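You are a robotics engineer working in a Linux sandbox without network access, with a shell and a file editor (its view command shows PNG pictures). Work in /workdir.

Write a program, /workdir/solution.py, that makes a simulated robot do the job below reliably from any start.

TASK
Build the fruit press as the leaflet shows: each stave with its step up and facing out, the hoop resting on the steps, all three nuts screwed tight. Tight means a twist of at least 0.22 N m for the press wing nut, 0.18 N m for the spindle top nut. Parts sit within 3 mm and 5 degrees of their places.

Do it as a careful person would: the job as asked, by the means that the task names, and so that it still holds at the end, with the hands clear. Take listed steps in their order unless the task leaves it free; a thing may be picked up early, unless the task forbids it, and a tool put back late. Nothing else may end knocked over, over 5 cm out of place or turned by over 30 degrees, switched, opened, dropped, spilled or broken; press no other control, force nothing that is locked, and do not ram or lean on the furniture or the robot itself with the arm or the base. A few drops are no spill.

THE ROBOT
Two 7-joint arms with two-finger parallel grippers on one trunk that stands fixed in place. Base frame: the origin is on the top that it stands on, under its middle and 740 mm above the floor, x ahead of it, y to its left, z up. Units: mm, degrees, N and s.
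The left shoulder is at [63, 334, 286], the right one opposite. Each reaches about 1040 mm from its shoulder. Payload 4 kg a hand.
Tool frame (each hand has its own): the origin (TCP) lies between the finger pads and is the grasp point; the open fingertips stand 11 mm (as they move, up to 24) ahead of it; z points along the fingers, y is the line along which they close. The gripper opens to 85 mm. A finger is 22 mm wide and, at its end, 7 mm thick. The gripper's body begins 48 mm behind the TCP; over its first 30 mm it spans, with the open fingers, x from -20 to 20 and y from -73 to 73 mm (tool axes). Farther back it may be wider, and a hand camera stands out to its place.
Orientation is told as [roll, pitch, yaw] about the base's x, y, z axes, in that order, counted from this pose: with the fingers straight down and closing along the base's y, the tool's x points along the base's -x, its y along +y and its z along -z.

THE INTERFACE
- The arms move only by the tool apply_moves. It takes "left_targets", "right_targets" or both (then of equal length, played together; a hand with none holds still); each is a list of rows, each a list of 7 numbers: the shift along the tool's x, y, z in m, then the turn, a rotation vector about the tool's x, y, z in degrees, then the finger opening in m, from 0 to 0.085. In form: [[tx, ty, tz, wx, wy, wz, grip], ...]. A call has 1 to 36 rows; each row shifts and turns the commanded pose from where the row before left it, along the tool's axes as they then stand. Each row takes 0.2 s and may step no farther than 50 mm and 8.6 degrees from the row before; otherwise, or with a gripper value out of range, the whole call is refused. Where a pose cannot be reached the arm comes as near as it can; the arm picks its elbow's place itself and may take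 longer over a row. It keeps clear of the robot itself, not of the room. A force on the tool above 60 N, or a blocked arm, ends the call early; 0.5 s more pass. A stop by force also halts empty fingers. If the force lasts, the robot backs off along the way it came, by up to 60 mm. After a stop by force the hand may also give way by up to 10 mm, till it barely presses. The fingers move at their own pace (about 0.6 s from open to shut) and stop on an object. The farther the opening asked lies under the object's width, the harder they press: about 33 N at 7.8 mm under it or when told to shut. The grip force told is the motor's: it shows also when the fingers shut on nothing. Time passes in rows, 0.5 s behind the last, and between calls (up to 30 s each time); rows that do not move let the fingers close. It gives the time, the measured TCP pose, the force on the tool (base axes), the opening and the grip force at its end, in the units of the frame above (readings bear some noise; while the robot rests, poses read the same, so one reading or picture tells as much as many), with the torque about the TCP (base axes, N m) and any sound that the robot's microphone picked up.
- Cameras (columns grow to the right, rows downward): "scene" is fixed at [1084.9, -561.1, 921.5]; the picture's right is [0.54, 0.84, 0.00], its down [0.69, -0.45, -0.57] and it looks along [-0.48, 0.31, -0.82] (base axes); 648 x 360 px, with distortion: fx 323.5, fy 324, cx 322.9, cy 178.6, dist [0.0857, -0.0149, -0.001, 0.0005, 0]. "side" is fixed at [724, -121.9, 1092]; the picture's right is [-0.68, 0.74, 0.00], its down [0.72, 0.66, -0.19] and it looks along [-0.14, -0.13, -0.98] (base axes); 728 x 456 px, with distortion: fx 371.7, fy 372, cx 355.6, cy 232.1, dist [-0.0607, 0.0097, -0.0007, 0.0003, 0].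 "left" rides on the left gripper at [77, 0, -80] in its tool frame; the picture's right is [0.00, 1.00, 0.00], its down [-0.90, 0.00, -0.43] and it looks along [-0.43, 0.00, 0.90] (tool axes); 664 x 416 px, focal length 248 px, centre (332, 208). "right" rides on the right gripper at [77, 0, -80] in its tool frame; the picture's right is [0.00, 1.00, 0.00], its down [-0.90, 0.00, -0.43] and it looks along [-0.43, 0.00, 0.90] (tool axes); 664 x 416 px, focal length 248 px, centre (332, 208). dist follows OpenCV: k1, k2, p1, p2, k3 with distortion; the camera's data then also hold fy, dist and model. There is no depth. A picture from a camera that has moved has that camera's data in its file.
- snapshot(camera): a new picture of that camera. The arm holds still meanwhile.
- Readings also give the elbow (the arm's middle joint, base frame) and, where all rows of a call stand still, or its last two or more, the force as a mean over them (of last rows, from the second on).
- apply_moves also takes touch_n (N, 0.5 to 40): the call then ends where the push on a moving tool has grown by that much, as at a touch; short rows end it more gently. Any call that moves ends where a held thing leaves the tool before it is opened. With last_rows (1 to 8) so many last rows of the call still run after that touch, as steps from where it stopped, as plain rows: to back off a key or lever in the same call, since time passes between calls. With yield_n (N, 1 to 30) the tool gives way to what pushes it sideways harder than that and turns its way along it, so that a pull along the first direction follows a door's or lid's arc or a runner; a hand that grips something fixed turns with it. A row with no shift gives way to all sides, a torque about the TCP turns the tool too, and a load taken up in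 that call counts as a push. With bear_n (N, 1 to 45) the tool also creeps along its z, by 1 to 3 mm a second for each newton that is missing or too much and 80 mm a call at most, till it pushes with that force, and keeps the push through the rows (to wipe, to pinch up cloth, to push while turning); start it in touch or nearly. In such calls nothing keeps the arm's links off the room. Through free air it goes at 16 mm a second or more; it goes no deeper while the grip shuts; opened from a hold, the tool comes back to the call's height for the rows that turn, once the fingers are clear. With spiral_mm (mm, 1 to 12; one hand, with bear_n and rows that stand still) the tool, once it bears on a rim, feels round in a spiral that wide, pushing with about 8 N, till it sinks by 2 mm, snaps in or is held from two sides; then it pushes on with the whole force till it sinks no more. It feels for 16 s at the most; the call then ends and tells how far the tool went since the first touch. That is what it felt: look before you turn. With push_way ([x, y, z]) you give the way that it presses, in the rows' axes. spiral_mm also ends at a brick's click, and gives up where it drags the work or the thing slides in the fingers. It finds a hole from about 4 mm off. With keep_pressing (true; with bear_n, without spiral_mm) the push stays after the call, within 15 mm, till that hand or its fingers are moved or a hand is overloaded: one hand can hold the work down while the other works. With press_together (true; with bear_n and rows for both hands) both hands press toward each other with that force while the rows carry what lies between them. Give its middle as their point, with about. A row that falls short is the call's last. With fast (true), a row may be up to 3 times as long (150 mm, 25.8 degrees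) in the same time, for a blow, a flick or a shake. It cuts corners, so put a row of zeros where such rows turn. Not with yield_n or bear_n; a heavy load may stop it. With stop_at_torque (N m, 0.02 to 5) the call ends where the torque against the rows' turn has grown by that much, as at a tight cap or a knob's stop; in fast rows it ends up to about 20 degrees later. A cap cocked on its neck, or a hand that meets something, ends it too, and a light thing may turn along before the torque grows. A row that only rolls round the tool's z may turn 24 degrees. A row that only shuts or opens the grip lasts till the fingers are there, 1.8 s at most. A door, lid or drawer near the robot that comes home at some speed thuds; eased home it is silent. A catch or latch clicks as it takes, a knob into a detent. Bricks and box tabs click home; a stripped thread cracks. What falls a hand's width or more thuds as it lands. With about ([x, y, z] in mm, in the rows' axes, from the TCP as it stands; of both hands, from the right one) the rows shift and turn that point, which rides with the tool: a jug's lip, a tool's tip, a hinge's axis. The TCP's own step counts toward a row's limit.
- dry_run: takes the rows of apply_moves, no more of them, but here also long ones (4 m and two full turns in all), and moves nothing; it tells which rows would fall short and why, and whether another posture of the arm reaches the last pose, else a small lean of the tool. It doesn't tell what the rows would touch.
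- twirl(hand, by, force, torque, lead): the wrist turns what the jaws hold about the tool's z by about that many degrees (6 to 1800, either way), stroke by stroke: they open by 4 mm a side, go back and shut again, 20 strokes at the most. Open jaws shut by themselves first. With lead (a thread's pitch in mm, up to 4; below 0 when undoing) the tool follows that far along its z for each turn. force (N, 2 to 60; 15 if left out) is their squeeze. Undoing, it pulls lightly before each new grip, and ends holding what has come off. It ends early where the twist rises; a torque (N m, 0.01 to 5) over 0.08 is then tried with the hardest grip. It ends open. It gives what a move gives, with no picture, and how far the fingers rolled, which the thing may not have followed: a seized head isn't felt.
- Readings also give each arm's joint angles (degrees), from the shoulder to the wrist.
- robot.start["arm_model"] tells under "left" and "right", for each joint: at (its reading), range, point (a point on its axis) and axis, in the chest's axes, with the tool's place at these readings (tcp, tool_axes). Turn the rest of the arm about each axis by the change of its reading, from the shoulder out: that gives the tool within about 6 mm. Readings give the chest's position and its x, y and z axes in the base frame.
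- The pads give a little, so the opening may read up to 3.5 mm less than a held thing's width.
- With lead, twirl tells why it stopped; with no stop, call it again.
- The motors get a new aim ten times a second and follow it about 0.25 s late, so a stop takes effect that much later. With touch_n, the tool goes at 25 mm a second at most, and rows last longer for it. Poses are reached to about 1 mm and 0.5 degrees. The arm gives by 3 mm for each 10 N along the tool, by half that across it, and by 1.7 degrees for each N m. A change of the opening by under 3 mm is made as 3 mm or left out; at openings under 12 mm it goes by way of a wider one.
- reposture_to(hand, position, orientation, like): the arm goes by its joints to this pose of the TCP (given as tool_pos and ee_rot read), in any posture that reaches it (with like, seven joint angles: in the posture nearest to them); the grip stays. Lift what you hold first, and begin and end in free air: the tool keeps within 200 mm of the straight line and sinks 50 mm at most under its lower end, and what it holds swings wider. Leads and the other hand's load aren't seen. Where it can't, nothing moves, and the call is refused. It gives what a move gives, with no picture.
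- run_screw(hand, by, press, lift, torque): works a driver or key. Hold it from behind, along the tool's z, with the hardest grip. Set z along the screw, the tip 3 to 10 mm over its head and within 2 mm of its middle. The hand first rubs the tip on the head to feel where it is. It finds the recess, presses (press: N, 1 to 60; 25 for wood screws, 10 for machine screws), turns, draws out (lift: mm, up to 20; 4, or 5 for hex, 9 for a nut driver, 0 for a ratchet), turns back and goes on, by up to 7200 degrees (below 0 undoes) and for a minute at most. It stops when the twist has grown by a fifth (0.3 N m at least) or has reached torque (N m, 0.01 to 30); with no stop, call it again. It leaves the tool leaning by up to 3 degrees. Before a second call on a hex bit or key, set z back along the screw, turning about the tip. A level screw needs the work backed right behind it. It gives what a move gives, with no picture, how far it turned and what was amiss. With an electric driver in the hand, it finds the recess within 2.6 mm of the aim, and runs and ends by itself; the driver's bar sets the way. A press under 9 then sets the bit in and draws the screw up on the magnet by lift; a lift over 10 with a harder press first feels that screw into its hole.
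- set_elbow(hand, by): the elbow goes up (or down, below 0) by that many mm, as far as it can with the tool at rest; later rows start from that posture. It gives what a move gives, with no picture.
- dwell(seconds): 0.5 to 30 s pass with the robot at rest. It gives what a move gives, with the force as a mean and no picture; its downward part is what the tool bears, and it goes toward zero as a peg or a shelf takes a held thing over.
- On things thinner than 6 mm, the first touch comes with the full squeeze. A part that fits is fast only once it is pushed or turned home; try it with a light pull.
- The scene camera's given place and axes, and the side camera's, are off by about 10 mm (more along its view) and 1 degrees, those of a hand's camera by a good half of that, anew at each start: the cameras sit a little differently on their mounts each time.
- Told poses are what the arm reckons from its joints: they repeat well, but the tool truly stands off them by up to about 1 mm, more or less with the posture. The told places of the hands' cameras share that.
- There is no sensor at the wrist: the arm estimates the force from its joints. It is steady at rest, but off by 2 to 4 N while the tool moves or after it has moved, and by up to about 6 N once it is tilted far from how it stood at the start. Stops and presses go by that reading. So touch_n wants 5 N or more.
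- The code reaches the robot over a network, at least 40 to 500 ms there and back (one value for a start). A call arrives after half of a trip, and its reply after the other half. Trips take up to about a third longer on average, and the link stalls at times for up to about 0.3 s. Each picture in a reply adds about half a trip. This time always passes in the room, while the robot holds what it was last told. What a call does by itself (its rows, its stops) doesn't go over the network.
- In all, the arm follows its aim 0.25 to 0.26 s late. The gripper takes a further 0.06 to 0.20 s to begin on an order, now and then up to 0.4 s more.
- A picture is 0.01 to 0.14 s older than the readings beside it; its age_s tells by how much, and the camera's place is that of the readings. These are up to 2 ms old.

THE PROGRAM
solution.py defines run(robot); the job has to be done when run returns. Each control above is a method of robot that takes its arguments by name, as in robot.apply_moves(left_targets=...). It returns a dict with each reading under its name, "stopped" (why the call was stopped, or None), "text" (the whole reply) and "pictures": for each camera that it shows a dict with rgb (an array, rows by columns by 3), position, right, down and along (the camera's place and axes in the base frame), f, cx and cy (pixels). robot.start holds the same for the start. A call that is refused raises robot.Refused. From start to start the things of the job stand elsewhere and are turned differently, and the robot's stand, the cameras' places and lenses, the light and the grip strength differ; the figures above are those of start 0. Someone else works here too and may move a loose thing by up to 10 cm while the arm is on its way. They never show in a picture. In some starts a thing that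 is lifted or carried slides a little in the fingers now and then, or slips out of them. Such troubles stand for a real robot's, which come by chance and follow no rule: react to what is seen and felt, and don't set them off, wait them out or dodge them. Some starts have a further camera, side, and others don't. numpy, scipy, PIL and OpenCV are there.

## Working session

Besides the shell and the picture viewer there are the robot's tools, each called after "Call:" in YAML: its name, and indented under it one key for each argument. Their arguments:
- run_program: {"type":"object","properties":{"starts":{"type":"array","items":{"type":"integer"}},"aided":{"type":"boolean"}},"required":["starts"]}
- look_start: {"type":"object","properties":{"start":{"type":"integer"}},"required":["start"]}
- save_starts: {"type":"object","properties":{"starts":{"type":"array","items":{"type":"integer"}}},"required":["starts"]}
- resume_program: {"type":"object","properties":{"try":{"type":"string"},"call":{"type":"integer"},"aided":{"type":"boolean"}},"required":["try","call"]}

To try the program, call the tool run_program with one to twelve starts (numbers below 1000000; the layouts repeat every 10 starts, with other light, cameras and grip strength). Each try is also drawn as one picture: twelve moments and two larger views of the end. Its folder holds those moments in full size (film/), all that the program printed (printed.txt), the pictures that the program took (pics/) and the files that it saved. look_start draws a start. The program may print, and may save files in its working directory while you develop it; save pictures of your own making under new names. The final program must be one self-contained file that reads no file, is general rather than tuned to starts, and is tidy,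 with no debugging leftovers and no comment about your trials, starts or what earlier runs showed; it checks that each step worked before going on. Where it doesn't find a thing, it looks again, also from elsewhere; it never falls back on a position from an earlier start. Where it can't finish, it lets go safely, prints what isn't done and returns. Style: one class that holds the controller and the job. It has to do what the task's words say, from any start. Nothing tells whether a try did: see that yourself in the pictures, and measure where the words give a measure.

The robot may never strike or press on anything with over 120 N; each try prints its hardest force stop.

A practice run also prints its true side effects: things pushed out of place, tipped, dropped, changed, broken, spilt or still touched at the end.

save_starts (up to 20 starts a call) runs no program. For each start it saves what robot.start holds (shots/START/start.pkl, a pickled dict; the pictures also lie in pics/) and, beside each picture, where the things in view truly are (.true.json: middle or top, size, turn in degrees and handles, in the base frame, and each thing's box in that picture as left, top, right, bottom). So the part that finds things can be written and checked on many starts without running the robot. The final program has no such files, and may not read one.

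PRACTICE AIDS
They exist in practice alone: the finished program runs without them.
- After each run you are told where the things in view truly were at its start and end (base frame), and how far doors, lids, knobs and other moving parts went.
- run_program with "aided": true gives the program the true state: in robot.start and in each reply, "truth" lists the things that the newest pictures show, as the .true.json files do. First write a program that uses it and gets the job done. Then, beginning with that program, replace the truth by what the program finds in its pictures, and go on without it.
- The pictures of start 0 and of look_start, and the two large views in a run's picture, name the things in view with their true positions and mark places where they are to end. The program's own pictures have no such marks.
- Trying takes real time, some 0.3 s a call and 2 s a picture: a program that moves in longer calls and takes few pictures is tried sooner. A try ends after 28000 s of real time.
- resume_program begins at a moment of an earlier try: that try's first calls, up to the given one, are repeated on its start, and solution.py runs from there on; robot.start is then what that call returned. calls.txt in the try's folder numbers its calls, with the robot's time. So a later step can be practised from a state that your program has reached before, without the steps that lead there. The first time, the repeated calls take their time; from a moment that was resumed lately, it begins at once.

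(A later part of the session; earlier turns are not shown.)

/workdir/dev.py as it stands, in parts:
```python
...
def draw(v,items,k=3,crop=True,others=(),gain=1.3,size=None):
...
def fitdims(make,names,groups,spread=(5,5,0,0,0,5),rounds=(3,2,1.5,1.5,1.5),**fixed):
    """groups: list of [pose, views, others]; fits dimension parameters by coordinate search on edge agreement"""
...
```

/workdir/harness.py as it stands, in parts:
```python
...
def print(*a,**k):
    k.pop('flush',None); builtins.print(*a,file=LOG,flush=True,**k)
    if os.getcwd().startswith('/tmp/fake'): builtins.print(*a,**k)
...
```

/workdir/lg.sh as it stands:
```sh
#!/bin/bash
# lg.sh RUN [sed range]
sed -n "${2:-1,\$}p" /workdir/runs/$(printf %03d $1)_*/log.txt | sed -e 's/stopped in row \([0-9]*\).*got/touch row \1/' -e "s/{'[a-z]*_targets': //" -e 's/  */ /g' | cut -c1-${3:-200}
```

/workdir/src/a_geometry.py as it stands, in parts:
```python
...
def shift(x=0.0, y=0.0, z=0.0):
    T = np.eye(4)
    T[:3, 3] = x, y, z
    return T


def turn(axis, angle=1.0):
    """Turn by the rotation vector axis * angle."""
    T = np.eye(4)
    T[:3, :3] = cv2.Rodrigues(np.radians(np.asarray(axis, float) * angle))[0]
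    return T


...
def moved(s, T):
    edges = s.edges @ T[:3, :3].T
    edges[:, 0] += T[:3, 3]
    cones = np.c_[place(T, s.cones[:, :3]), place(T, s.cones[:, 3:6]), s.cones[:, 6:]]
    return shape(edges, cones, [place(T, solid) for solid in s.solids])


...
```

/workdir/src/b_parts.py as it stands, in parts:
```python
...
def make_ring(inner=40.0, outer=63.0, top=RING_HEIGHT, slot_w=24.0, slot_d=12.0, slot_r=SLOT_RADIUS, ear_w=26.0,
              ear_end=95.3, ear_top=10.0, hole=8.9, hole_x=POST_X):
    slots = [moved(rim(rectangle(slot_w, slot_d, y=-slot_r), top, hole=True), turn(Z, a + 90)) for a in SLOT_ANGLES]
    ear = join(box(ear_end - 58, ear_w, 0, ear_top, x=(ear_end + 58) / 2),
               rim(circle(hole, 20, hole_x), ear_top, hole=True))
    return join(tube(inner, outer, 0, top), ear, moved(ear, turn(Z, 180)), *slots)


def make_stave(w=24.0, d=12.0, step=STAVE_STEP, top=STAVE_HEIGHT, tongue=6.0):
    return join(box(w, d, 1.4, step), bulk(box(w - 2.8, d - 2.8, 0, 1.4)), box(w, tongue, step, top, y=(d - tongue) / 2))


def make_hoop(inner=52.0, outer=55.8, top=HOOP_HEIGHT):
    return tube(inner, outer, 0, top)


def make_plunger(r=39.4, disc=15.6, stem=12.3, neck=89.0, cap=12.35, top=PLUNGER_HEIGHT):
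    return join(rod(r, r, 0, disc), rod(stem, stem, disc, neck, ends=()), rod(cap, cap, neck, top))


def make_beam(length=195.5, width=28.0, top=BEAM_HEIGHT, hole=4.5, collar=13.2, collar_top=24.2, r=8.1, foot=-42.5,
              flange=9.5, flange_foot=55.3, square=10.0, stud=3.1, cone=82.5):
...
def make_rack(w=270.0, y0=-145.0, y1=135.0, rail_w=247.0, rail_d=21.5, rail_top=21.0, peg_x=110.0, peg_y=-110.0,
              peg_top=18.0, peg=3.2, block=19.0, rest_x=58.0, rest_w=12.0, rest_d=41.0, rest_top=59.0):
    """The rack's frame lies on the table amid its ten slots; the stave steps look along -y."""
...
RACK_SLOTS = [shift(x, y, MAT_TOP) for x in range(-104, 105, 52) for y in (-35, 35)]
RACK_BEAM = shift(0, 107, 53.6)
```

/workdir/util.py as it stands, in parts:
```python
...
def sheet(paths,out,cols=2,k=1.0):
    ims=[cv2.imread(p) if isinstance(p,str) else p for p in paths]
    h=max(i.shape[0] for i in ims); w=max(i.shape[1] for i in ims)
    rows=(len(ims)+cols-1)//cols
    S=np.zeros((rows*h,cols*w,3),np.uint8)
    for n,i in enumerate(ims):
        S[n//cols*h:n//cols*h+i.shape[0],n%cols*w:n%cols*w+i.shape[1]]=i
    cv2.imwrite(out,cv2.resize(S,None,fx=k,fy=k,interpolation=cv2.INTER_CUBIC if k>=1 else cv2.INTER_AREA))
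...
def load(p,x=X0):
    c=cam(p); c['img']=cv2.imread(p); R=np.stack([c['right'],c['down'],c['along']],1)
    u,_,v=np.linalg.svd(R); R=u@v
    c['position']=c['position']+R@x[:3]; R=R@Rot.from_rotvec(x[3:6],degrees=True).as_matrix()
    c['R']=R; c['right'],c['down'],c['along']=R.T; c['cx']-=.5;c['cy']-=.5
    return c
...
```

```bash
cd /workdir && ./lg.sh 18 | tail -32 | cut -c1-330; echo; ./lg.sh 15 '1,$' 330 | grep -n -A14 "==== tight" ; ./lg.sh 15 '1,$' 260| grep -B12 "==== tight"; python - <<'EOF'
import pickle
st=pickle.load(open('/workdir/shots/0/start.pkl','rb')); print(st['arm_model']['right']['range'])
EOF
cat runs/018_start0/printed.txt | tail; ls runs/018_start0 | head -30
```

```text
#97 t233.1 apply r [11] at [ 557.1 -175.6 273. ] [ 0.9 -1.1 -175.2] err [-0.1 -0.3 0.2] F [ 0.5 -1.6 0.1] T [-0.07, -0.12, 0.0] gap 25.9 28.9 J [ -9 42 -56 69 34 87 -37]
#98 t236.4 apply r 12, 'stop_at_torque': 0.3} at [ 557.6 -173.5 273.3] [-0.5 0.5 4.7] err [0.4 1.8 0.5] F [ 1.6 -0.7 1. ] T [0.27, -0.38, 0.03] gap 25.9 29.5 J [ 54 51 86 72 -51 98 -156]
#99 t240.6 apply r [10] at [ 557.3 -176. 273.3] [ 0.5 -1.2 -175.4] err [ 0.1 -0.7 1.1] F [-0.1 0. 0.5] T [-0.02, -0.17, 0.14] gap 41.3 0.1 J [-10 42 -57 69 34 87 -37]
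#100 snap v004
 HEIGHT 0.35 [-0.08, 0.37, 6.45] rpy [-0.01, -0.23, 0.0]
#101 t242.8 apply r [1] at [ 557.1 -174.7 272.6] [ 0.5 -1.1 -175.3] err [-0.1 0.6 0.4] F [-0.3 -0.2 1. ] T [0.04, -0.26, 0.13] gap 25.9 29.0 J [-10 42 -56 69 34 87 -37]
#102 t246.9 apply r 12, 'stop_at_torque': 0.3} at [ 556.8 -175.5 272.7] [0. 0.8 4.6] err [-0.4 -0.2 0.5] F [-2.3 2.4 0.5] T [0.17, -0.23, 0.02] gap 25.9 29.5 J [ 53 51 85 72 -51 98 -155]
#103 t252.9 apply r [11] at [ 557.6 -175.6 272. ] [ 0.7 -0.9 -175.3] err [ 0.4 -0.3 0.4] F [ 0. -0.8 0.8] T [-0.31, -0.25, 0.08] gap 25.9 29.4 J [-10 42 -56 69 34 87 -37]
#104 t257.0 apply r 12, 'stop_at_torque': 0.3} at [ 557.2 -175.1 271.9] [0.1 0.8 4.7] err [-0. 0.2 0.3] F [-1.3 2.2 -0.1] T [0.21, -0.26, -0.03] gap 25.9 29.5 J [ 53 51 85 72 -51 98 -155]
#105 t262.5 apply r [11] at [ 557.4 -175.8 272.4] [ 0.9 -1.1 -175.3] err [ 0.2 -0.5 1.4] F [ 0.8 -2.3 2.6] T [-0.1, -0.03, -0.08] gap 25.9 29.6 J [-10 42 -57 69 34 87 -37]
#106 t266.6 apply r 12, 'stop_at_torque': 0.3} at [ 557.4 -174.2 271.9] [-0.3 0.7 4.5] err [0.2 1.1 0.9] F [2.3 1.4 2. ] T [0.08, -0.13, 0.14] gap 25.9 29.5 J [ 54 51 85 72 -51 98 -156]
#107 t270.6 apply r [10] at [ 557.3 -175.3 271. ] [ 0.7 -0.9 -175.2] err [ 0.1 -0. 0.7] F [-0.2 -0.4 0.1] T [0.09, -0.11, 0.05] gap 41.3 0.0 J [-10 42 -57 69 34 87 -37]
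#108 snap v005
 HEIGHT 0.39 [-0.22, 0.32, 4.86] rpy [-0.09, -0.33, 0.0]
#109 t272.8 apply r [1] at [ 557.3 -175.2 270.8] [ 0.6 -1. -175.4] err [0.1 0.1 0.5] F [ 0.1 -0.4 0.6] T [0.12, -0.07, 0.05] gap 25.9 29.0 J [-10 42 -57 69 34 87 -37]
#110 t276.6 apply r 12, 'stop_at_torque': 0.3} at [ 557.5 -174.6 270.8] [-0.2 0.6 4.5] err [0.3 0.7 0.5] F [-2.1 -0.1 0.8] T [0.06, -0.37, -0.02] gap 25.9 28.9 J [ 54 51 85 73 -51 98 -156]
#111 t281.3 apply r [11] at [ 557.1 -175. 269.6] [ 0.5 -0.9 -175.1] err [-0.1 0.3 -0.1] F [-0.1 -0.7 1.2] T [0.15, -0.16, 0.16] gap 25.9 29.7 J [-10 42 -57 70 34 86 -37]
#112 t284.6 apply r 12, 'stop_at_torque': 0.3} at [ 558. -173.9 269.4] [-0.5 0.7 4.9] err [ 0.8 1.4 -0.3] F [ 2.1 -1.3 0.5] T [0.08, -0.4, 0.2] gap 25.9 28.9 J [ 54 51 85 72 -51 98 -155]
#113 t289.8 apply r [11] at [ 557.1 -175.1 269.7] [ 0.7 -0.8 -175.2] err [-0.1 0.2 0.6] F [ 0. -0.7 -0.4] T [0.03, -0.12, 0.12] gap 25.9 29.7 J [-10 42 -57 70 34 86 -37]
#114 t291.2 apply r 12, 'stop_at_torque': 0.3} at [ 557.1 -175.1 269.6] [ 0.6 -1. 168.2] err [-0.1 0.2 0.5] F [-0.8 -1.2 2.7] T [0.1, -0.16, -0.21] gap 25.9 29.7 J [ -5 38 -44 70 25 83 -48] 
 >> ['stopped in row 3 (right hand): the torque grew by the amount asked; the commanded pose is now the measured one']
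#115 t293.2 dwell r [1] at [ 557.1 -175.1 269.6] [ 0.6 -1.1 168.8] err [0. 0. 0.] F [0.5 0.2 1.2] T [0.16, -0.02, -0.09] gap 25.9 30.3 J [ -5 38 -44 69 25 83 -47]
#116 t294.7 apply r [1] at [ 557.1 -175. 269.6] [ 0.6 -1.1 168.8] err [0. 0.1 0. ] F [ 0.3 -0.4 1.3] T [0.07, 0.0, 0.07] gap 41.3 0.1 J [ -5 38 -44 69 25 83 -47]
#117 snap v006
 HEIGHT 0.4 [-0.1, -0.21, 3.97] rpy [0.1, -0.35, -0.0]
==== tight: call 117, real 205 s
#118 t307.6 twirl r {'by': 90, 'force': 30, 'lead': 1.25, 'torque': 0.3} at [ 557.1 -175.1 269.4] [ 0.4 -1.1 164.1] err [ 0. 0. -0.2] F [ 0.5 -0.4 0.3] T [0.16, -0.1, 0.09] gap 39.2 0.1 J [ -5 38 -42 
 >> ['fingers rolled: 2.0', 'strokes: 2', 'stopped: the twist at the wrist rose to the torque asked for']
#119 snap v007
 HEIGHT 0.41 [-0.18, -0.31, 3.72] rpy [0.08, -0.37, -0.0]
#120 t309.6 apply r [2] at [ 557.5 -175. 310.1] [ 0.4 -1. 164.1] err [0.4 0.1 0.7] F [-0.3 -1.2 -0.1] T [0.3, -0.02, -0.07] gap 39.2 0.1 J [ -4 36 -42 64 23 89 -49]
#121 snap v008

176:==== tight: call 173, real 317 s
177-#174 t377.4 twirl r {'by': 60, 'force': 30, 'lead': 1.25, 'torque': 0.2} at [ 475.6 -182.1 215.2] [ -0.1 0.1 -164. ] err [-0.9 0.2 -0.1] F [ 0.2 -0.3 0.4] T [0.07, 0.02, 0.02] gap 25.1 0.1 J [-23 45 -77 94 45 78 -44] 
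178- >> ['fingers rolled: 12.0', 'strokes: 2', 'stopped: the twist at the wrist rose to the torque asked for']
179-#175 snap v021
180- HEIGHT 0.21 [0.01, 0.09, 0.29] rpy [0.09, -0.1, 164.9]
181-#176 t392.9 twirl r {'by': 60, 'force': 30, 'lead': 1.25, 'torque': 0.35} at [ 475.9 -182.2 215. ] [ -0.1 -0.1 141.7] err [ 0.3 -0.1 -0.2] F [ 0.2 0.2 -0.7] T [-0.01, -0.05, 0.03] gap 25.7 0.0 J [-18 36 -60 94 32 70 -88] 
182- >> ['fingers rolled: 43.0', 'strokes: 2', 'stopped: the twist at the wrist rose to the torque asked for']
183-#177 snap v022
184- HEIGHT 0.31 [0.43, 0.45, 2.54] rpy [0.41, 0.03, 163.62]
185-#178 t395.3 apply r [2] at [ 475.2 -182.8 255.2] [ -0.1 0. 141.6] err [-0.7 -0.6 0.2] F [ 0.3 -0.1 0.3] T [0.04, -0.03, -0.07] gap 25.7 0.0 J [-18 33 -61 90 29 75 -85]
186-#179 snap v023
187- HEIGHT 0.28 [0.25, 0.33, 3.64] rpy [0.35, -0.26, 164.92]
188-==== turned: call 179, real 361 s
189-PLAN bar right final True score 1.7 grip [-9.98, 0.0, 23.29] rpy [0.0, -30.0, 0.0] tool [274.98, -335.0, 41.29] rpy [0.0, -30.0, 180.0] -> [547.04, -176.08, 253.79] rpy [0.0, -30.0, 4.8] 0.1s
190-#180 t398.3 apply r [1] at [ 475.2 -182.6 254.7] [ -0.1 -0.1 141.7] err [-0.7 -0.4 -0.3] F [0.2 0. 0.3] T [0.02, -0.04, -0.07] gap 25.7 0.1 J [-18 33 -61 90 29 75 -85]
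#165 snap v019
 HEIGHT 0.48 [-0.15, 0.3, -0.66] rpy [0.02, -0.25, 0.14]
#166 t351.7 apply r [1] at [ 475.7 -182.6 215.6] [ 0.1 -0.2 -84.4] err [-0.3 -0.2 0.5] F [-0.8 0.3 0.9] T [0.05, -0.67, 0.09] gap 42.1 29.9 J [-23 59 -94 94 59 92 23]
#167 t353.7 apply r 5, 'stop_at_torque': 0.3} at [ 475.6 -182.5 215.5] [ 0.1 -0.2 -99. ] err [-0.4 -0.1 0.4] F [-1.1 0.3 0.7] T [-0.01, -0.32, 0.4] gap 42.1 30.0 J [-23 57 -92 94 57 90 10]
#168 t355.6 apply r 5, 'stop_at_torque': 0.3} at [ 475.3 -182.7 215.2] [ 0. -0.4 -114.3] err [-0.7 -0.3 0.1] F [-0.8 -0.9 0.7] T [0.13, -0.14, 0.14] gap 41.3 26.9 J [-23 54 -88 93 54 87 -3]
#169 t358.1 apply r 5, 'stop_at_torque': 0.3} at [ 475.5 -181.9 215.1] [ 0.1 -0.2 -129.7] err [-0.5 0.5 0. ] F [-2.7 -0.2 0.9] T [0.1, 0.06, -0.19] gap 37.5 17.5 J [-23 52 -85 94 52 84 -16]
#170 t360.1 apply r 5, 'stop_at_torque': 0.3} at [ 476.5 -182.3 215.3] [ 0. 0.1 -141.6] err [0.5 0.1 0.2] F [-1.2 -0.3 1. ] T [0.05, -0.21, 0.03] gap 31.3 0.1 J [-24 50 -83 94 50 82 -26] 
 >> ['stopped in row 5 (right hand): the held thing left the tool; the commanded pose is now the measured one']
#171 t362.0 dwell r [1] at [ 476.5 -182.3 215.3] [ 0. 0.1 -141.4] err [0. 0. 0.] F [-1.1 -0.4 1.1] T [0.03, -0.21, 0.03] gap 31.6 0.0 J [-24 50 -83 94 50 82 -26]
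#172 t363.6 apply r [1] at [ 476.5 -182.3 215.3] [ 0. 0.1 -141.4] err [0. 0. 0.] F [-1. -0.3 1.1] T [0.04, -0.2, 0.02] gap 56.4 0.0 J [-24 50 -83 94 50 82 -26]
#173 snap v020
 HEIGHT 0.26 [-0.06, 0.22, 0.13] rpy [0.06, 0.01, 164.1]
==== tight: call 173, real 317 s
[[-175.0, 175.0], [-126.0, 126.0], [-175.0, 175.0], [2.0, 145.0], [-175.0, 175.0], [-117.0, 117.0], [-175.0, 175.0]]
at117.pkl
at76.pkl
calls.txt
film
film.png
log.txt
pics
printed.txt
solution.py
v000.json
v000.png
v001.json
v001.png
v002.json
v002.png
v003.json
v003.png
v004.json
v004.png
v005.json
v005.png
v006.json
v006.png
v007.json
v007.png
v008.json
v008.png
```

```bash
cd /workdir && cat exp/e4.py; sed -n 1,35p exp/e3.py | grep -n "lower\|lift\|z=" ; cat > t21.py <<'EOF'
from t19 import *
ref=pickle.load(open('mounts_true.pkl','rb'))
G=[];R=[]
for s in (20,24,22):
    vs=SV(s); f=pickle.load(open(f'/tmp/found{s}.pkl','rb')); x=ref[s,'right']
    for v in vs: v.pose=v.told@shift(*x[:3])@turn(x[3:])
    G.append([f['mat'],[vs[i] for i in (0,1,6,12,13)],[(make_ring(),f['ring']),(make_hoop(),f['hoop']),(make_plunger(),f['plunger'])]])
    R.append([f['rack'],[vs[i] for i in (7,8,9)],[(moved(make_stave(),T),f['rack']) for T in RACK_SLOTS]+[(make_beam(),f['rack']@RACK_BEAM)]])
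P=fitdims(make_mat,['w','d'],G)
P=fitdims(make_rack,['w','y0','y1','rail_w','rail_d','rail_top','peg_x','peg_y','peg_top','block','rest_x','rest_w','rest_d','rest_top'],R)
ims=[draw(R[0][1][0],[(make_rack(**P),R[0][0])],3,others=R[0][2],size=800),draw(R[1][1][1],[(make_rack(**P),R[1][0])],3,others=R[1][2],size=800)]
for run,i in ((16,3),(16,4),(16,5),(16,6)):
    try: v=W(run,i)[0]; ims.append(cv2.resize(np.clip(v.rgb[60:360,130:530,::-1]*1.3,0,255).astype('u1'),None,fx=2,fy=2,interpolation=cv2.INTER_CUBIC))
    except Exception as e: print(e)
sheet(ims,'v/a.png',2)
EOF
export OMP_NUM_THREADS=1 OPENBLAS_NUM_THREADS=1; time python t21.py
```

```text
def run(robot):
    d=Dev(robot); d.world0(); d.restore(8,169)
    if not bring(d,d.hoop,lambda:[d.ring.pose@shift(z=STAVE_STEP)],95,24,14,[d.ring]): return
    if not bring(d,d.plunger,lambda:[d.ring.pose],185,122,114,[d.hoop]): return
    if not bring(d,d.beam,lambda:[d.base.pose@shift(z=POST_SHOULDER)],55,44,36,[d.base]): return
6:    d.ring.pose=d.base.pose@shift(z=PAN_FLOOR)
17:            d.travel(shift(z=55)@s.pose@grip.pose,grip.opening); v=d.look()
21:            d.travel(d.carry_to(shift(z=110)@goal),then=[d.carry_to(goal)])
22:            d.slide(d.carry_to(shift(z=27)@goal)); v=d.look()
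26:            ok=d.lower(goal,17); print('   LOWERED',ok,show(inverse(goal)@s.pose))
30:    d.slide(shift(z=60)@d.aim); d.look(); print(d.true('stave')); d.save('end')
{'w': 269.3, 'd': 269.85} score 0.453
   [ 841.53 -230.22    0.  ] rpy [0.   0.   3.02]
   [ 846.71 -227.77    0.  ] rpy [0.   0.   2.14]
   [ 845.33 -229.      0.  ] rpy [ 0.    0.   -2.43]
{'w': 269.15, 'y0': -145.0, 'y1': 134.3, 'rail_w': 247.65, 'rail_d': 22.05, 'rail_top': 19.65, 'peg_x': 110.15, 'peg_y': -110.3, 'peg_top': 14.7, 'block': 24.05, 'rest_x': 58.0, 'rest_w': 11.55, 'rest_d': 41.3, 'rest_top': 57.15} score 0.36
   [ 265.01 -224.36    0.  ] rpy [0.   0.   0.02]
   [ 268.82 -226.3     0.  ] rpy [0.   0.   1.71]
   [ 262.55 -204.97    0.  ] rpy [0.   0.   2.03]
real	0m14.974s
user	0m14.761s
sys	0m0.200s
```

View /workdir/v/a.png

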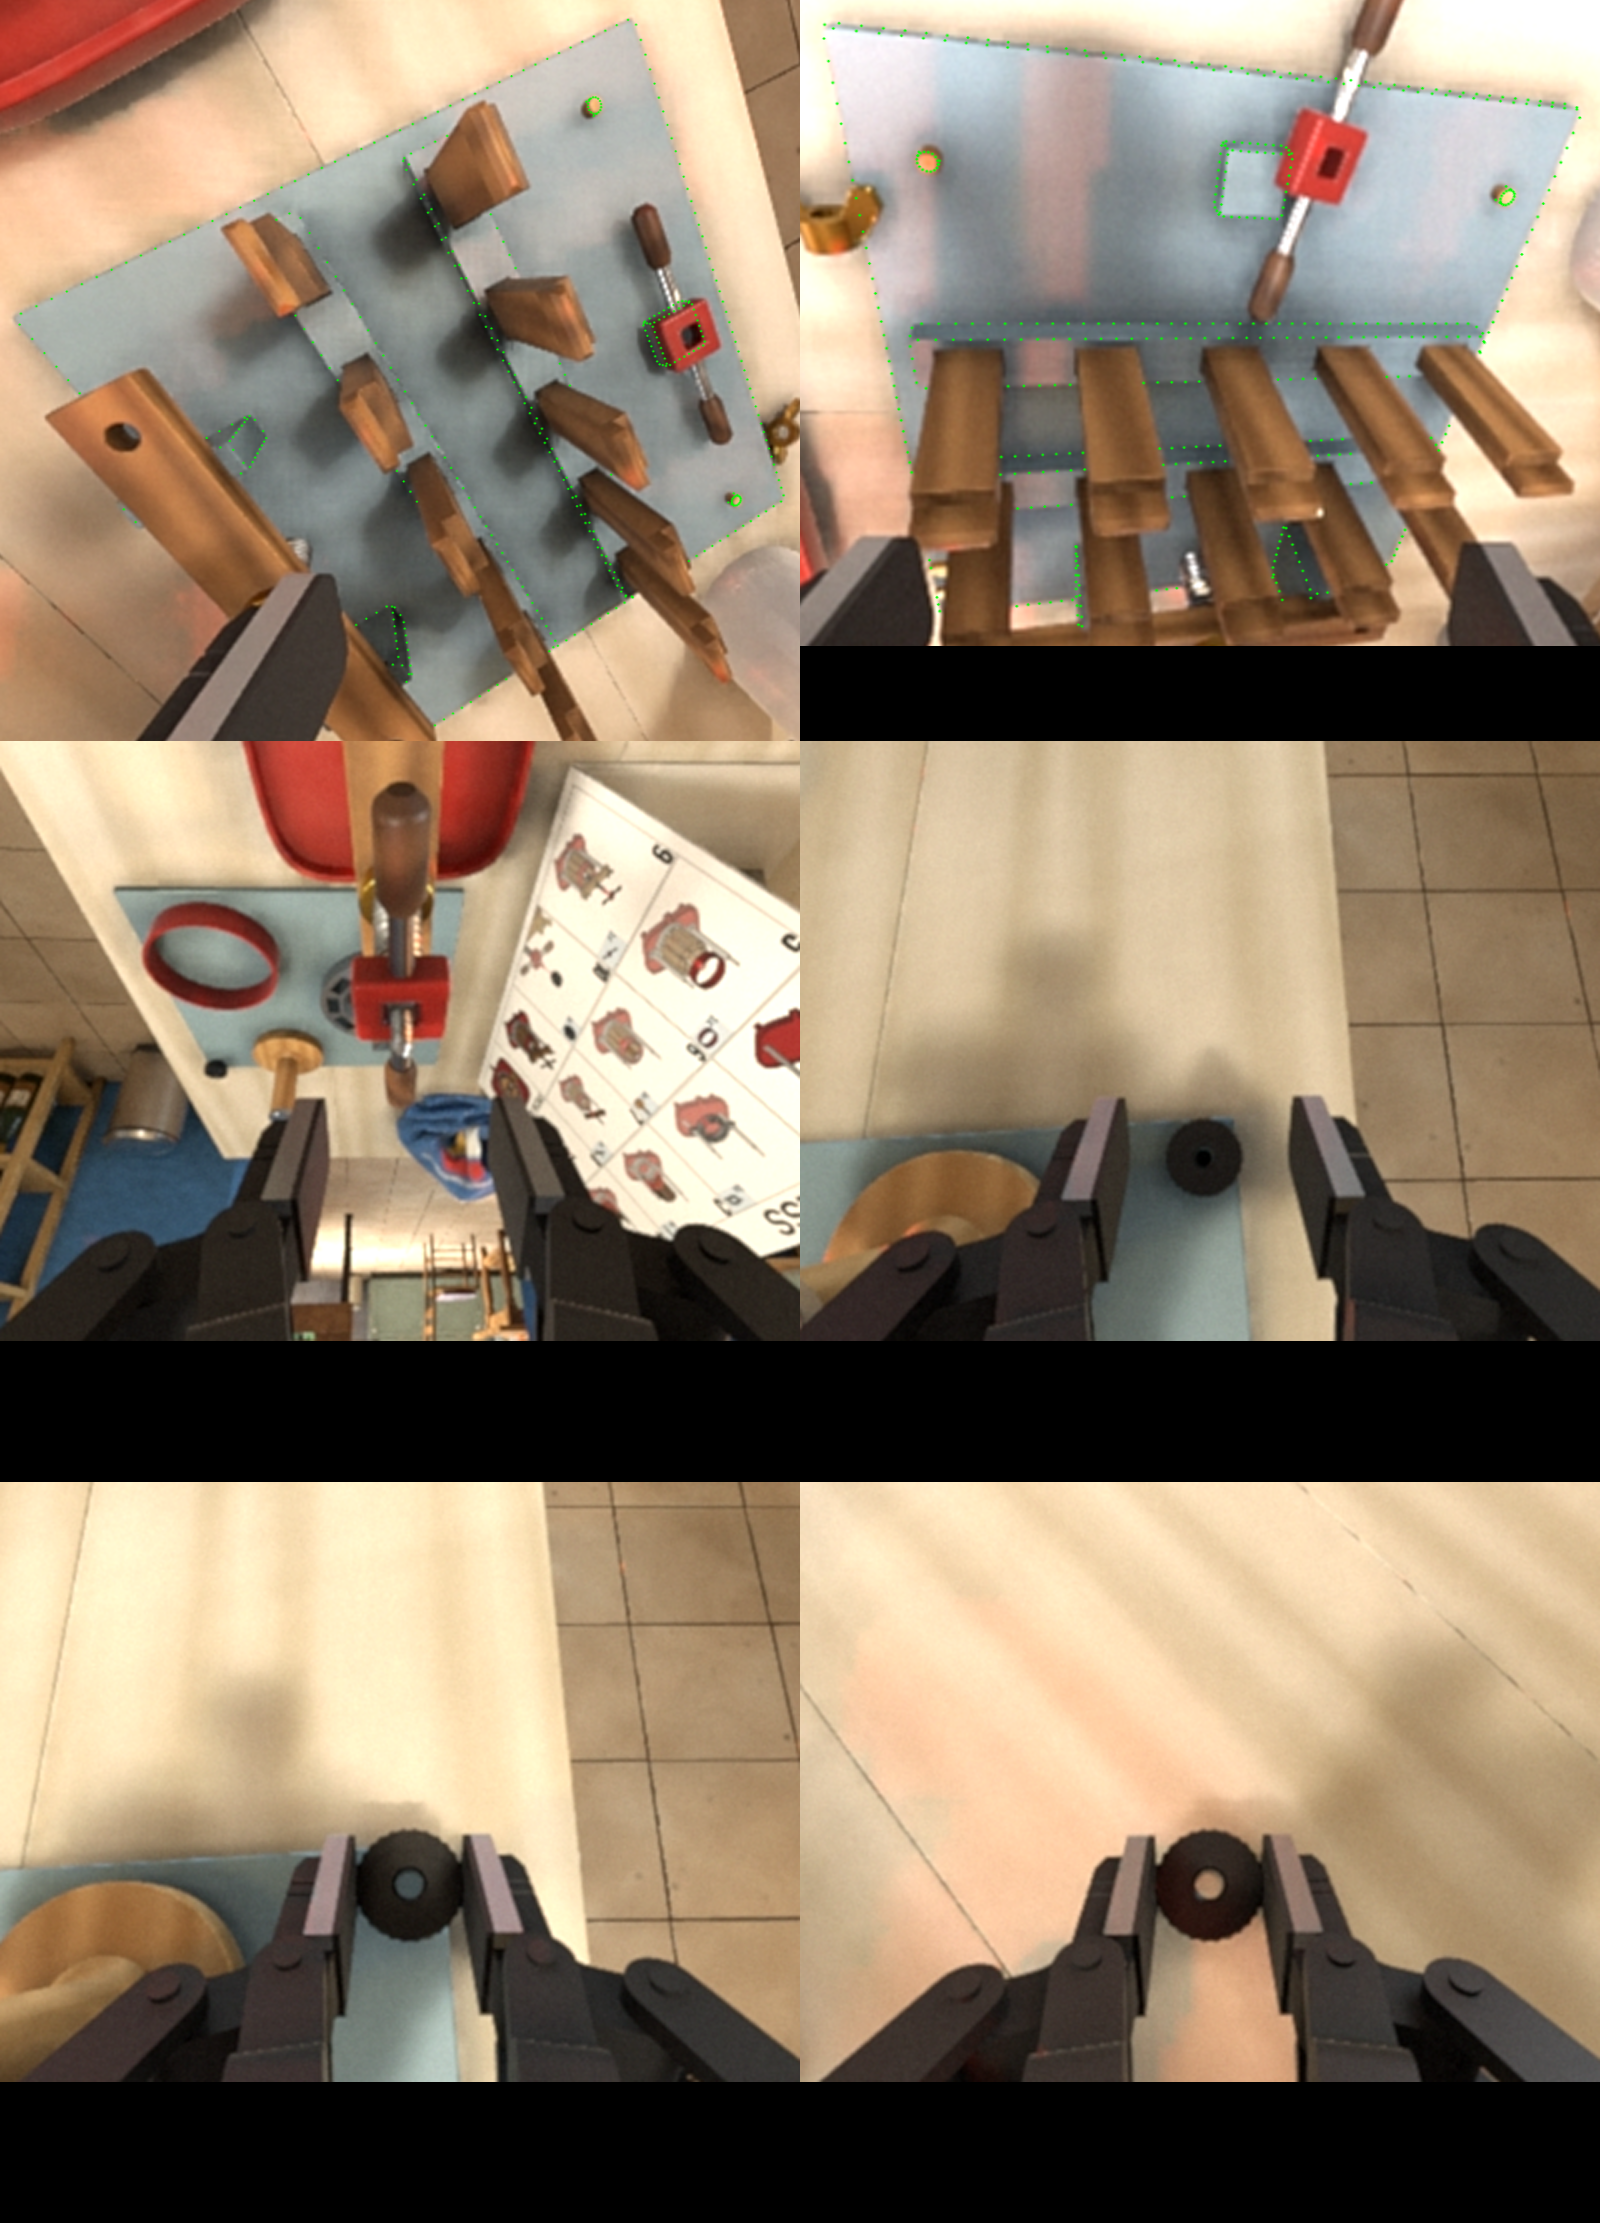

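```bash
cd /workdir && ls && wc -l src/*.py harness.py exp/*.py && cat mk.sh && cat src/a_geometry.py
```

```text
__pycache__
ba.py
base.py
dev.py
exp
fake.py
harness.py
kin.py
lg.sh
mk.sh
mounts19.pkl
mounts_pads.pkl
mounts_true.pkl
nuts0.pkl
pics
runs
shots
solution.py
src
src_old1
start0
t1.py
t10.py
t11.py
t12.py
t13.py
t14.py
t15.py
t16.py
t17.py
t18.py
t19.py
t2.py
t20.py
t21.py
t3.py
t4.py
t5.py
t6.py
t7.py
t8.py
t9.py
util.py
v
  285 src/a_geometry.py
  120 src/b_parts.py
  241 src/c_vision.py
  165 src/d_arm.py
  104 src/d_grips.py
  377 src/e_control.py
  114 harness.py
   63 exp/e1.py
   38 exp/e10.py
   34 exp/e11.py
   35 exp/e2.py
   30 exp/e3.py
    5 exp/e4.py
   33 exp/e5.py
   10 exp/e6.py
   19 exp/e7.py
   33 exp/e8.py
   42 exp/e9.py
   48 exp/s1.py
   10 exp/t.py
 1806 total
#!/bin/bash
# mk.sh [experiment.py]  -> solution.py
cd /workdir
if [ -n "$1" ]; then cat src/[a-y]_*.py harness.py "$1" > solution.py; else cat src/*.py > solution.py; fi
python -c "import ast;ast.parse(open('/workdir/solution.py').read())"
"""Builds the fruit press: ring, staves, hoop, plunger, beam, wing nuts, turning bar, top nut.

Units are mm, degrees and N. Poses are 4 x 4 matrices in the robot's base frame.
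"""
from itertools import combinations, product
from types import SimpleNamespace as Record

import cv2
import numpy as np
from scipy import ndimage
from scipy.optimize import least_squares
from scipy.spatial import ConvexHull
from scipy.spatial.transform import Rotation

X, Y, Z = np.eye(3)


# ---------------------------------------------------------------- poses

def unit(v):
    v = np.asarray(v, float)
    return v / np.maximum(np.linalg.norm(v, axis=-1, keepdims=True), 1e-12)


def shift(x=0.0, y=0.0, z=0.0):
    T = np.eye(4)
    T[:3, 3] = x, y, z
    return T


def turn(axis, angle=1.0):
    """Turn by the rotation vector axis * angle."""
    T = np.eye(4)
    T[:3, :3] = cv2.Rodrigues(np.radians(np.asarray(axis, float) * angle))[0]
    return T


def frame(origin, z, x):
    """Pose at origin with this z axis, and its x axis as near to x as can be."""
    T = shift(*origin)
    z = unit(z)
    y = unit(np.cross(z, x))
    T[:3, :3] = np.stack([np.cross(y, z), y, z], axis=1)
    return T


def inverse(T):
    return np.linalg.inv(T)


def place(T, points):
    return np.asarray(points, float) @ T[:3, :3].T + T[:3, 3]


def place_balls(poses, balls):
    """The balls (rows of centre and radius) as they lie at each of these poses."""
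    centres = balls[:, :3] @ poses[:, :3, :3].transpose(0, 2, 1) + poses[:, None, :3, 3]
    return np.dstack([centres, np.broadcast_to(balls[:, 3], centres.shape[:2])])


def about(point, T):
    """The turn T, made about a point."""
    return shift(*point) @ T @ shift(*-np.asarray(point, float))


def rotation_vector(R):
    return Rotation.from_matrix(R[:3, :3]).as_rotvec(degrees=True)


def heading(angle):
    return np.array([np.cos(np.radians(angle)), np.sin(np.radians(angle)), 0.0])


def bearing(v):
    return float(np.degrees(np.arctan2(v[1], v[0])))


def angle_between(a, b):
    return float(np.degrees(np.arccos(np.clip(unit(a) @ unit(b), -1, 1))))


def wrap(angle, period=360.0):
    return (angle + period / 2) % period - period / 2


def distance(a, b):
    return float(np.linalg.norm(np.asarray(a, float) - b))


def level(T):
    """The upright pose with the same origin and heading."""
    return shift(*T[:3, 3]) @ turn(Z, bearing(T[:3, 0]))


def blend(A, B, stride=40.0, swing=8.0, long_way=False):
    """Poses after A up to B: z leans over the short way, while the pose rolls about it."""
    lean = unit(np.cross(A[:3, 2], B[:3, 2])) * angle_between(A[:3, 2], B[:3, 2])
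    roll = bearing((turn(lean) @ A)[:3, :3].T @ B[:3, 0])
    if long_way:
        roll -= np.copysign(360, roll)
    count = int(max(distance(A[:3, 3], B[:3, 3]) / stride, np.hypot(np.linalg.norm(lean), roll) / swing)) + 1
    shares = np.arange(1, count + 1)[:, None] / count
    leans, rolls = (Rotation.from_rotvec(shares * v, degrees=True).as_matrix() for v in (lean, roll * Z))
    poses = np.tile(np.eye(4), (count, 1, 1))
    poses[:, :3, :3] = leans @ A[:3, :3] @ rolls
    poses[:, :3, 3] = A[:3, 3] + shares * (B[:3, 3] - A[:3, 3])
    return poses


def through(start, poses, **steps):
    """The way from start through these poses, in small steps."""
    return np.concatenate([blend(A, B, **steps) for A, B in zip([start, *poses], poses)])


def apart(A, B):
    """Distance and angle between two poses."""
    return distance(A[:3, 3], B[:3, 3]), float(np.linalg.norm(rotation_vector(inverse(A) @ B)))


# ---------------------------------------------------------------- shapes
#
# A shape holds what a camera can see of a thing and what a hand can bump into:
#   edges   rows of point, direction and the normals of the two faces that meet there
#   cones   rows of two axis points and two radii, whose outlines depend on the view
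#   solids  convex pieces, each an array of corner points

def shape(edges=(), cones=(), solids=()):
    return Record(edges=np.reshape(edges, (-1, 4, 3)), cones=np.reshape(cones, (-1, 8)),
                  solids=[np.asarray(s, float) for s in solids], hulls=None)


def join(*shapes):
    return shape(np.concatenate([s.edges for s in shapes]), np.concatenate([s.cones for s in shapes]),
                 [solid for s in shapes for solid in s.solids])


def moved(s, T):
    edges = s.edges @ T[:3, :3].T
    edges[:, 0] += T[:3, 3]
    cones = np.c_[place(T, s.cones[:, :3]), place(T, s.cones[:, 3:6]), s.cones[:, 6:]]
    return shape(edges, cones, [place(T, solid) for solid in s.solids])


def bulk(s):
    """The shape without anything to match in a picture."""
    return shape(solids=s.solids)


def line(a, b, n1, n2, step):
    a, b = np.asarray(a, float), np.asarray(b, float)
    count = max(1, round(distance(a, b) / step))
    return [(a + (b - a) * (i + 0.5) / count, unit(b - a), n1, n2) for i in range(count)]


def rectangle(width, depth, x=0.0, y=0.0):
    return np.array([(-1, -1), (1, -1), (1, 1), (-1, 1)]) * (width / 2, depth / 2) + (x, y)


def circle(radius, count=24, x=0.0, y=0.0):
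    angles = np.linspace(0, 2 * np.pi, count, endpoint=False)
    return np.c_[x + radius * np.cos(angles), y + radius * np.sin(angles)]


def rim(outline, z, face=1, hole=False, step=3.0):
    """Edges round an anticlockwise outline on a face that looks up (1) or down (-1)."""
    edges = []
    for a, b in zip(outline, np.roll(outline, -1, axis=0)):
        side = unit([b[1] - a[1], a[0] - b[0], 0])
        edges += line([*a, z], [*b, z], face * Z, face * Z if hole else side, step)
    return shape(edges)


def prism(outline, z0, z1, step=3.0, foot=True):
    """A convex anticlockwise outline drawn up from z0 to z1."""
    outline = np.asarray(outline, float)
    sides = np.roll(outline, -1, axis=0) - outline
    normals = unit(np.c_[sides[:, 1], -sides[:, 0], np.zeros(len(sides))])
    edges = []
    for corner, n1, n2 in zip(outline, normals, np.roll(normals, 1, axis=0)):
        if n1 @ n2 < 0.85:
            edges += line([*corner, z0], [*corner, z1], n1, n2, step)
    body = shape(edges, solids=[[(*corner, z) for corner in outline for z in (z0, z1)]])
    ends = [(z1, 1), (z0, -1)] if foot else [(z1, 1)]
    return join(body, *[rim(outline, z, face, step=step) for z, face in ends])


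def box(width, depth, z0, z1, x=0.0, y=0.0, **options):
    return prism(rectangle(width, depth, x, y), z0, z1, **options)


def rod(r0, r1, z0, z1, ends=(1, -1), step=3.0):
    """A cylinder or cone on the z axis, with rims at the named ends (1 top, -1 foot)."""
    corners = [(*p, z) for r, z in ((r0, z0), (r1, z1)) for p in circle(r, 12 if r0 < 20 else 24)]
    body = shape(cones=[0, 0, z0, 0, 0, z1, r0, r1], solids=[corners])
    rims = [rim(circle(r, max(16, int(6.3 * r / step))), z, face, step=99)
            for r, z, face in ((r1, z1, 1), (r0, z0, -1)) if face in ends]
    return join(body, *rims)


def tube(inner, outer, z0, z1, step=3.0):
    count = int(6.3 * outer / step)
    sector = [(*(r * heading(a)[:2]), z) for r in (inner + 0.4, outer) for a in (-7.5, 7.5) for z in (z0, z1)]
    body = shape(cones=[0, 0, z0, 0, 0, z1, outer, outer],
                 solids=[place(turn(Z, a), sector) for a in range(0, 360, 15)])
    return join(body, *[rim(circle(r, count), z, face, hole=r == inner, step=99)
                        for r in (inner, outer) for z, face in ((z1, 1), (z0, -1))])


def hulls(s):
    """Face planes, bounding boxes and bounding spheres of a shape's solids."""
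    if s.hulls is None:
        faces = [np.unique(ConvexHull(solid).equations.round(4), axis=0) for solid in s.solids]
        most = max(len(f) for f in faces)
        centres = np.array([solid.mean(axis=0) for solid in s.solids])
        lows, highs = (np.array([end(solid, axis=0) for solid in s.solids]) for end in (np.min, np.max))
        s.hulls = Record(
            planes=np.array([np.vstack([f] + [f[:1]] * (most - len(f))) for f in faces]), centres=centres,
            lows=lows, highs=highs, low=lows.min(axis=0), high=highs.max(axis=0),
            radii=np.array([np.linalg.norm(solid - c, axis=1).max() for solid, c in zip(s.solids, centres)]))
    return s.hulls


def hidden(s, T, eye, points):
    """Which points the shape at pose T hides from the eye."""
    h, back = hulls(s), inverse(T)
    eye, points = place(back, eye), place(back, points)
    rays = points - eye
    along = np.clip((h.centres - eye) @ rays.T / (rays ** 2).sum(axis=1), 0, 1)
    gaps = np.linalg.norm(eye + along[..., None] * rays - h.centres[:, None], axis=2)
    solid, ray = np.nonzero(gaps < h.radii[:, None])
    planes = h.planes[solid]
    start = planes[..., :3] @ eye + planes[..., 3] + 0.3
    slope = np.einsum("nfk,nk->nf", planes[..., :3], rays[ray])
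    slope[slope == 0] = 1e-9
    cut = -start / slope
    enter = np.where(slope < 0, cut, 0).max(axis=1, initial=0)
    leave = np.where(slope > 0, cut, 1).min(axis=1, initial=1)
    result = np.zeros(len(points), bool)
    result[ray[enter < leave]] = True
    return result


def gaps_to(s, T, balls, enough):
    """For each set of balls (rows of centre and radius), its distance to the shape at pose T."""
    h = hulls(s)
    result = np.full(len(balls), float(enough))
    centres = place(inverse(T), balls[..., :3])
    outside = np.maximum(h.low - centres, centres - h.high).max(axis=-1)
    which, ball = np.nonzero(outside - balls[..., 3] < enough)
    centres, radii = centres[which, ball], balls[which, ball, 3]
    for planes, low, high in zip(h.planes, h.lows, h.highs):
        rough = np.linalg.norm(np.maximum(np.maximum(low - centres, centres - high), 0), axis=1)
        near = rough - radii < enough
        if near.any():
            depth = (centres[near] @ planes[:, :3].T + planes[:, 3]).max(axis=1)
            np.minimum.at(result, which[near], np.where(depth > 0, np.maximum(depth, rough[near]), depth) - radii[near])
    return result


def visible_edges(s, T, eye, others=(), most=1500):
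    """Points and directions, in the shape's frame, of the edges and outlines that the eye sees."""
    local = place(inverse(T), eye)
    facing = (np.einsum("nfk,nk->nf", s.edges[:, 2:], unit(local - s.edges[:, 0])) > 0.03).any(axis=1)
    points, ways = [s.edges[facing, 0]], [s.edges[facing, 1]]
    for cone in s.cones:
        a, b, ra, rb = cone[:3], cone[3:6], cone[6], cone[7]
        axis, length = unit(b - a), distance(a, b)
        height = (local - a) @ axis
        out = local - a - height * axis
        cos = (ra + (rb - ra) * height / length) / max(np.linalg.norm(out), 1e-6)
        if abs(cos) < 0.97:
            count = max(2, int(length / 2.5))
            for side in (1, -1):
                radial = cos * unit(out) + side * np.sqrt(1 - cos ** 2) * np.cross(axis, unit(out))
                way = b - a + (rb - ra) * radial
                points.append(a + ra * radial + np.outer((np.arange(count) + 0.5) / count, way))
                ways.append(np.tile(unit(way), (count, 1)))
    points, ways = np.concatenate(points), np.concatenate(ways)
    some = np.linspace(0, len(points) - 1, min(most, len(points))).astype(int)
    points, ways = points[some], ways[some]
    for other, pose in [(s, T), *others]:
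        keep = ~hidden(other, pose, eye, place(T, points))
        points, ways = points[keep], ways[keep]
    return points, ways
```

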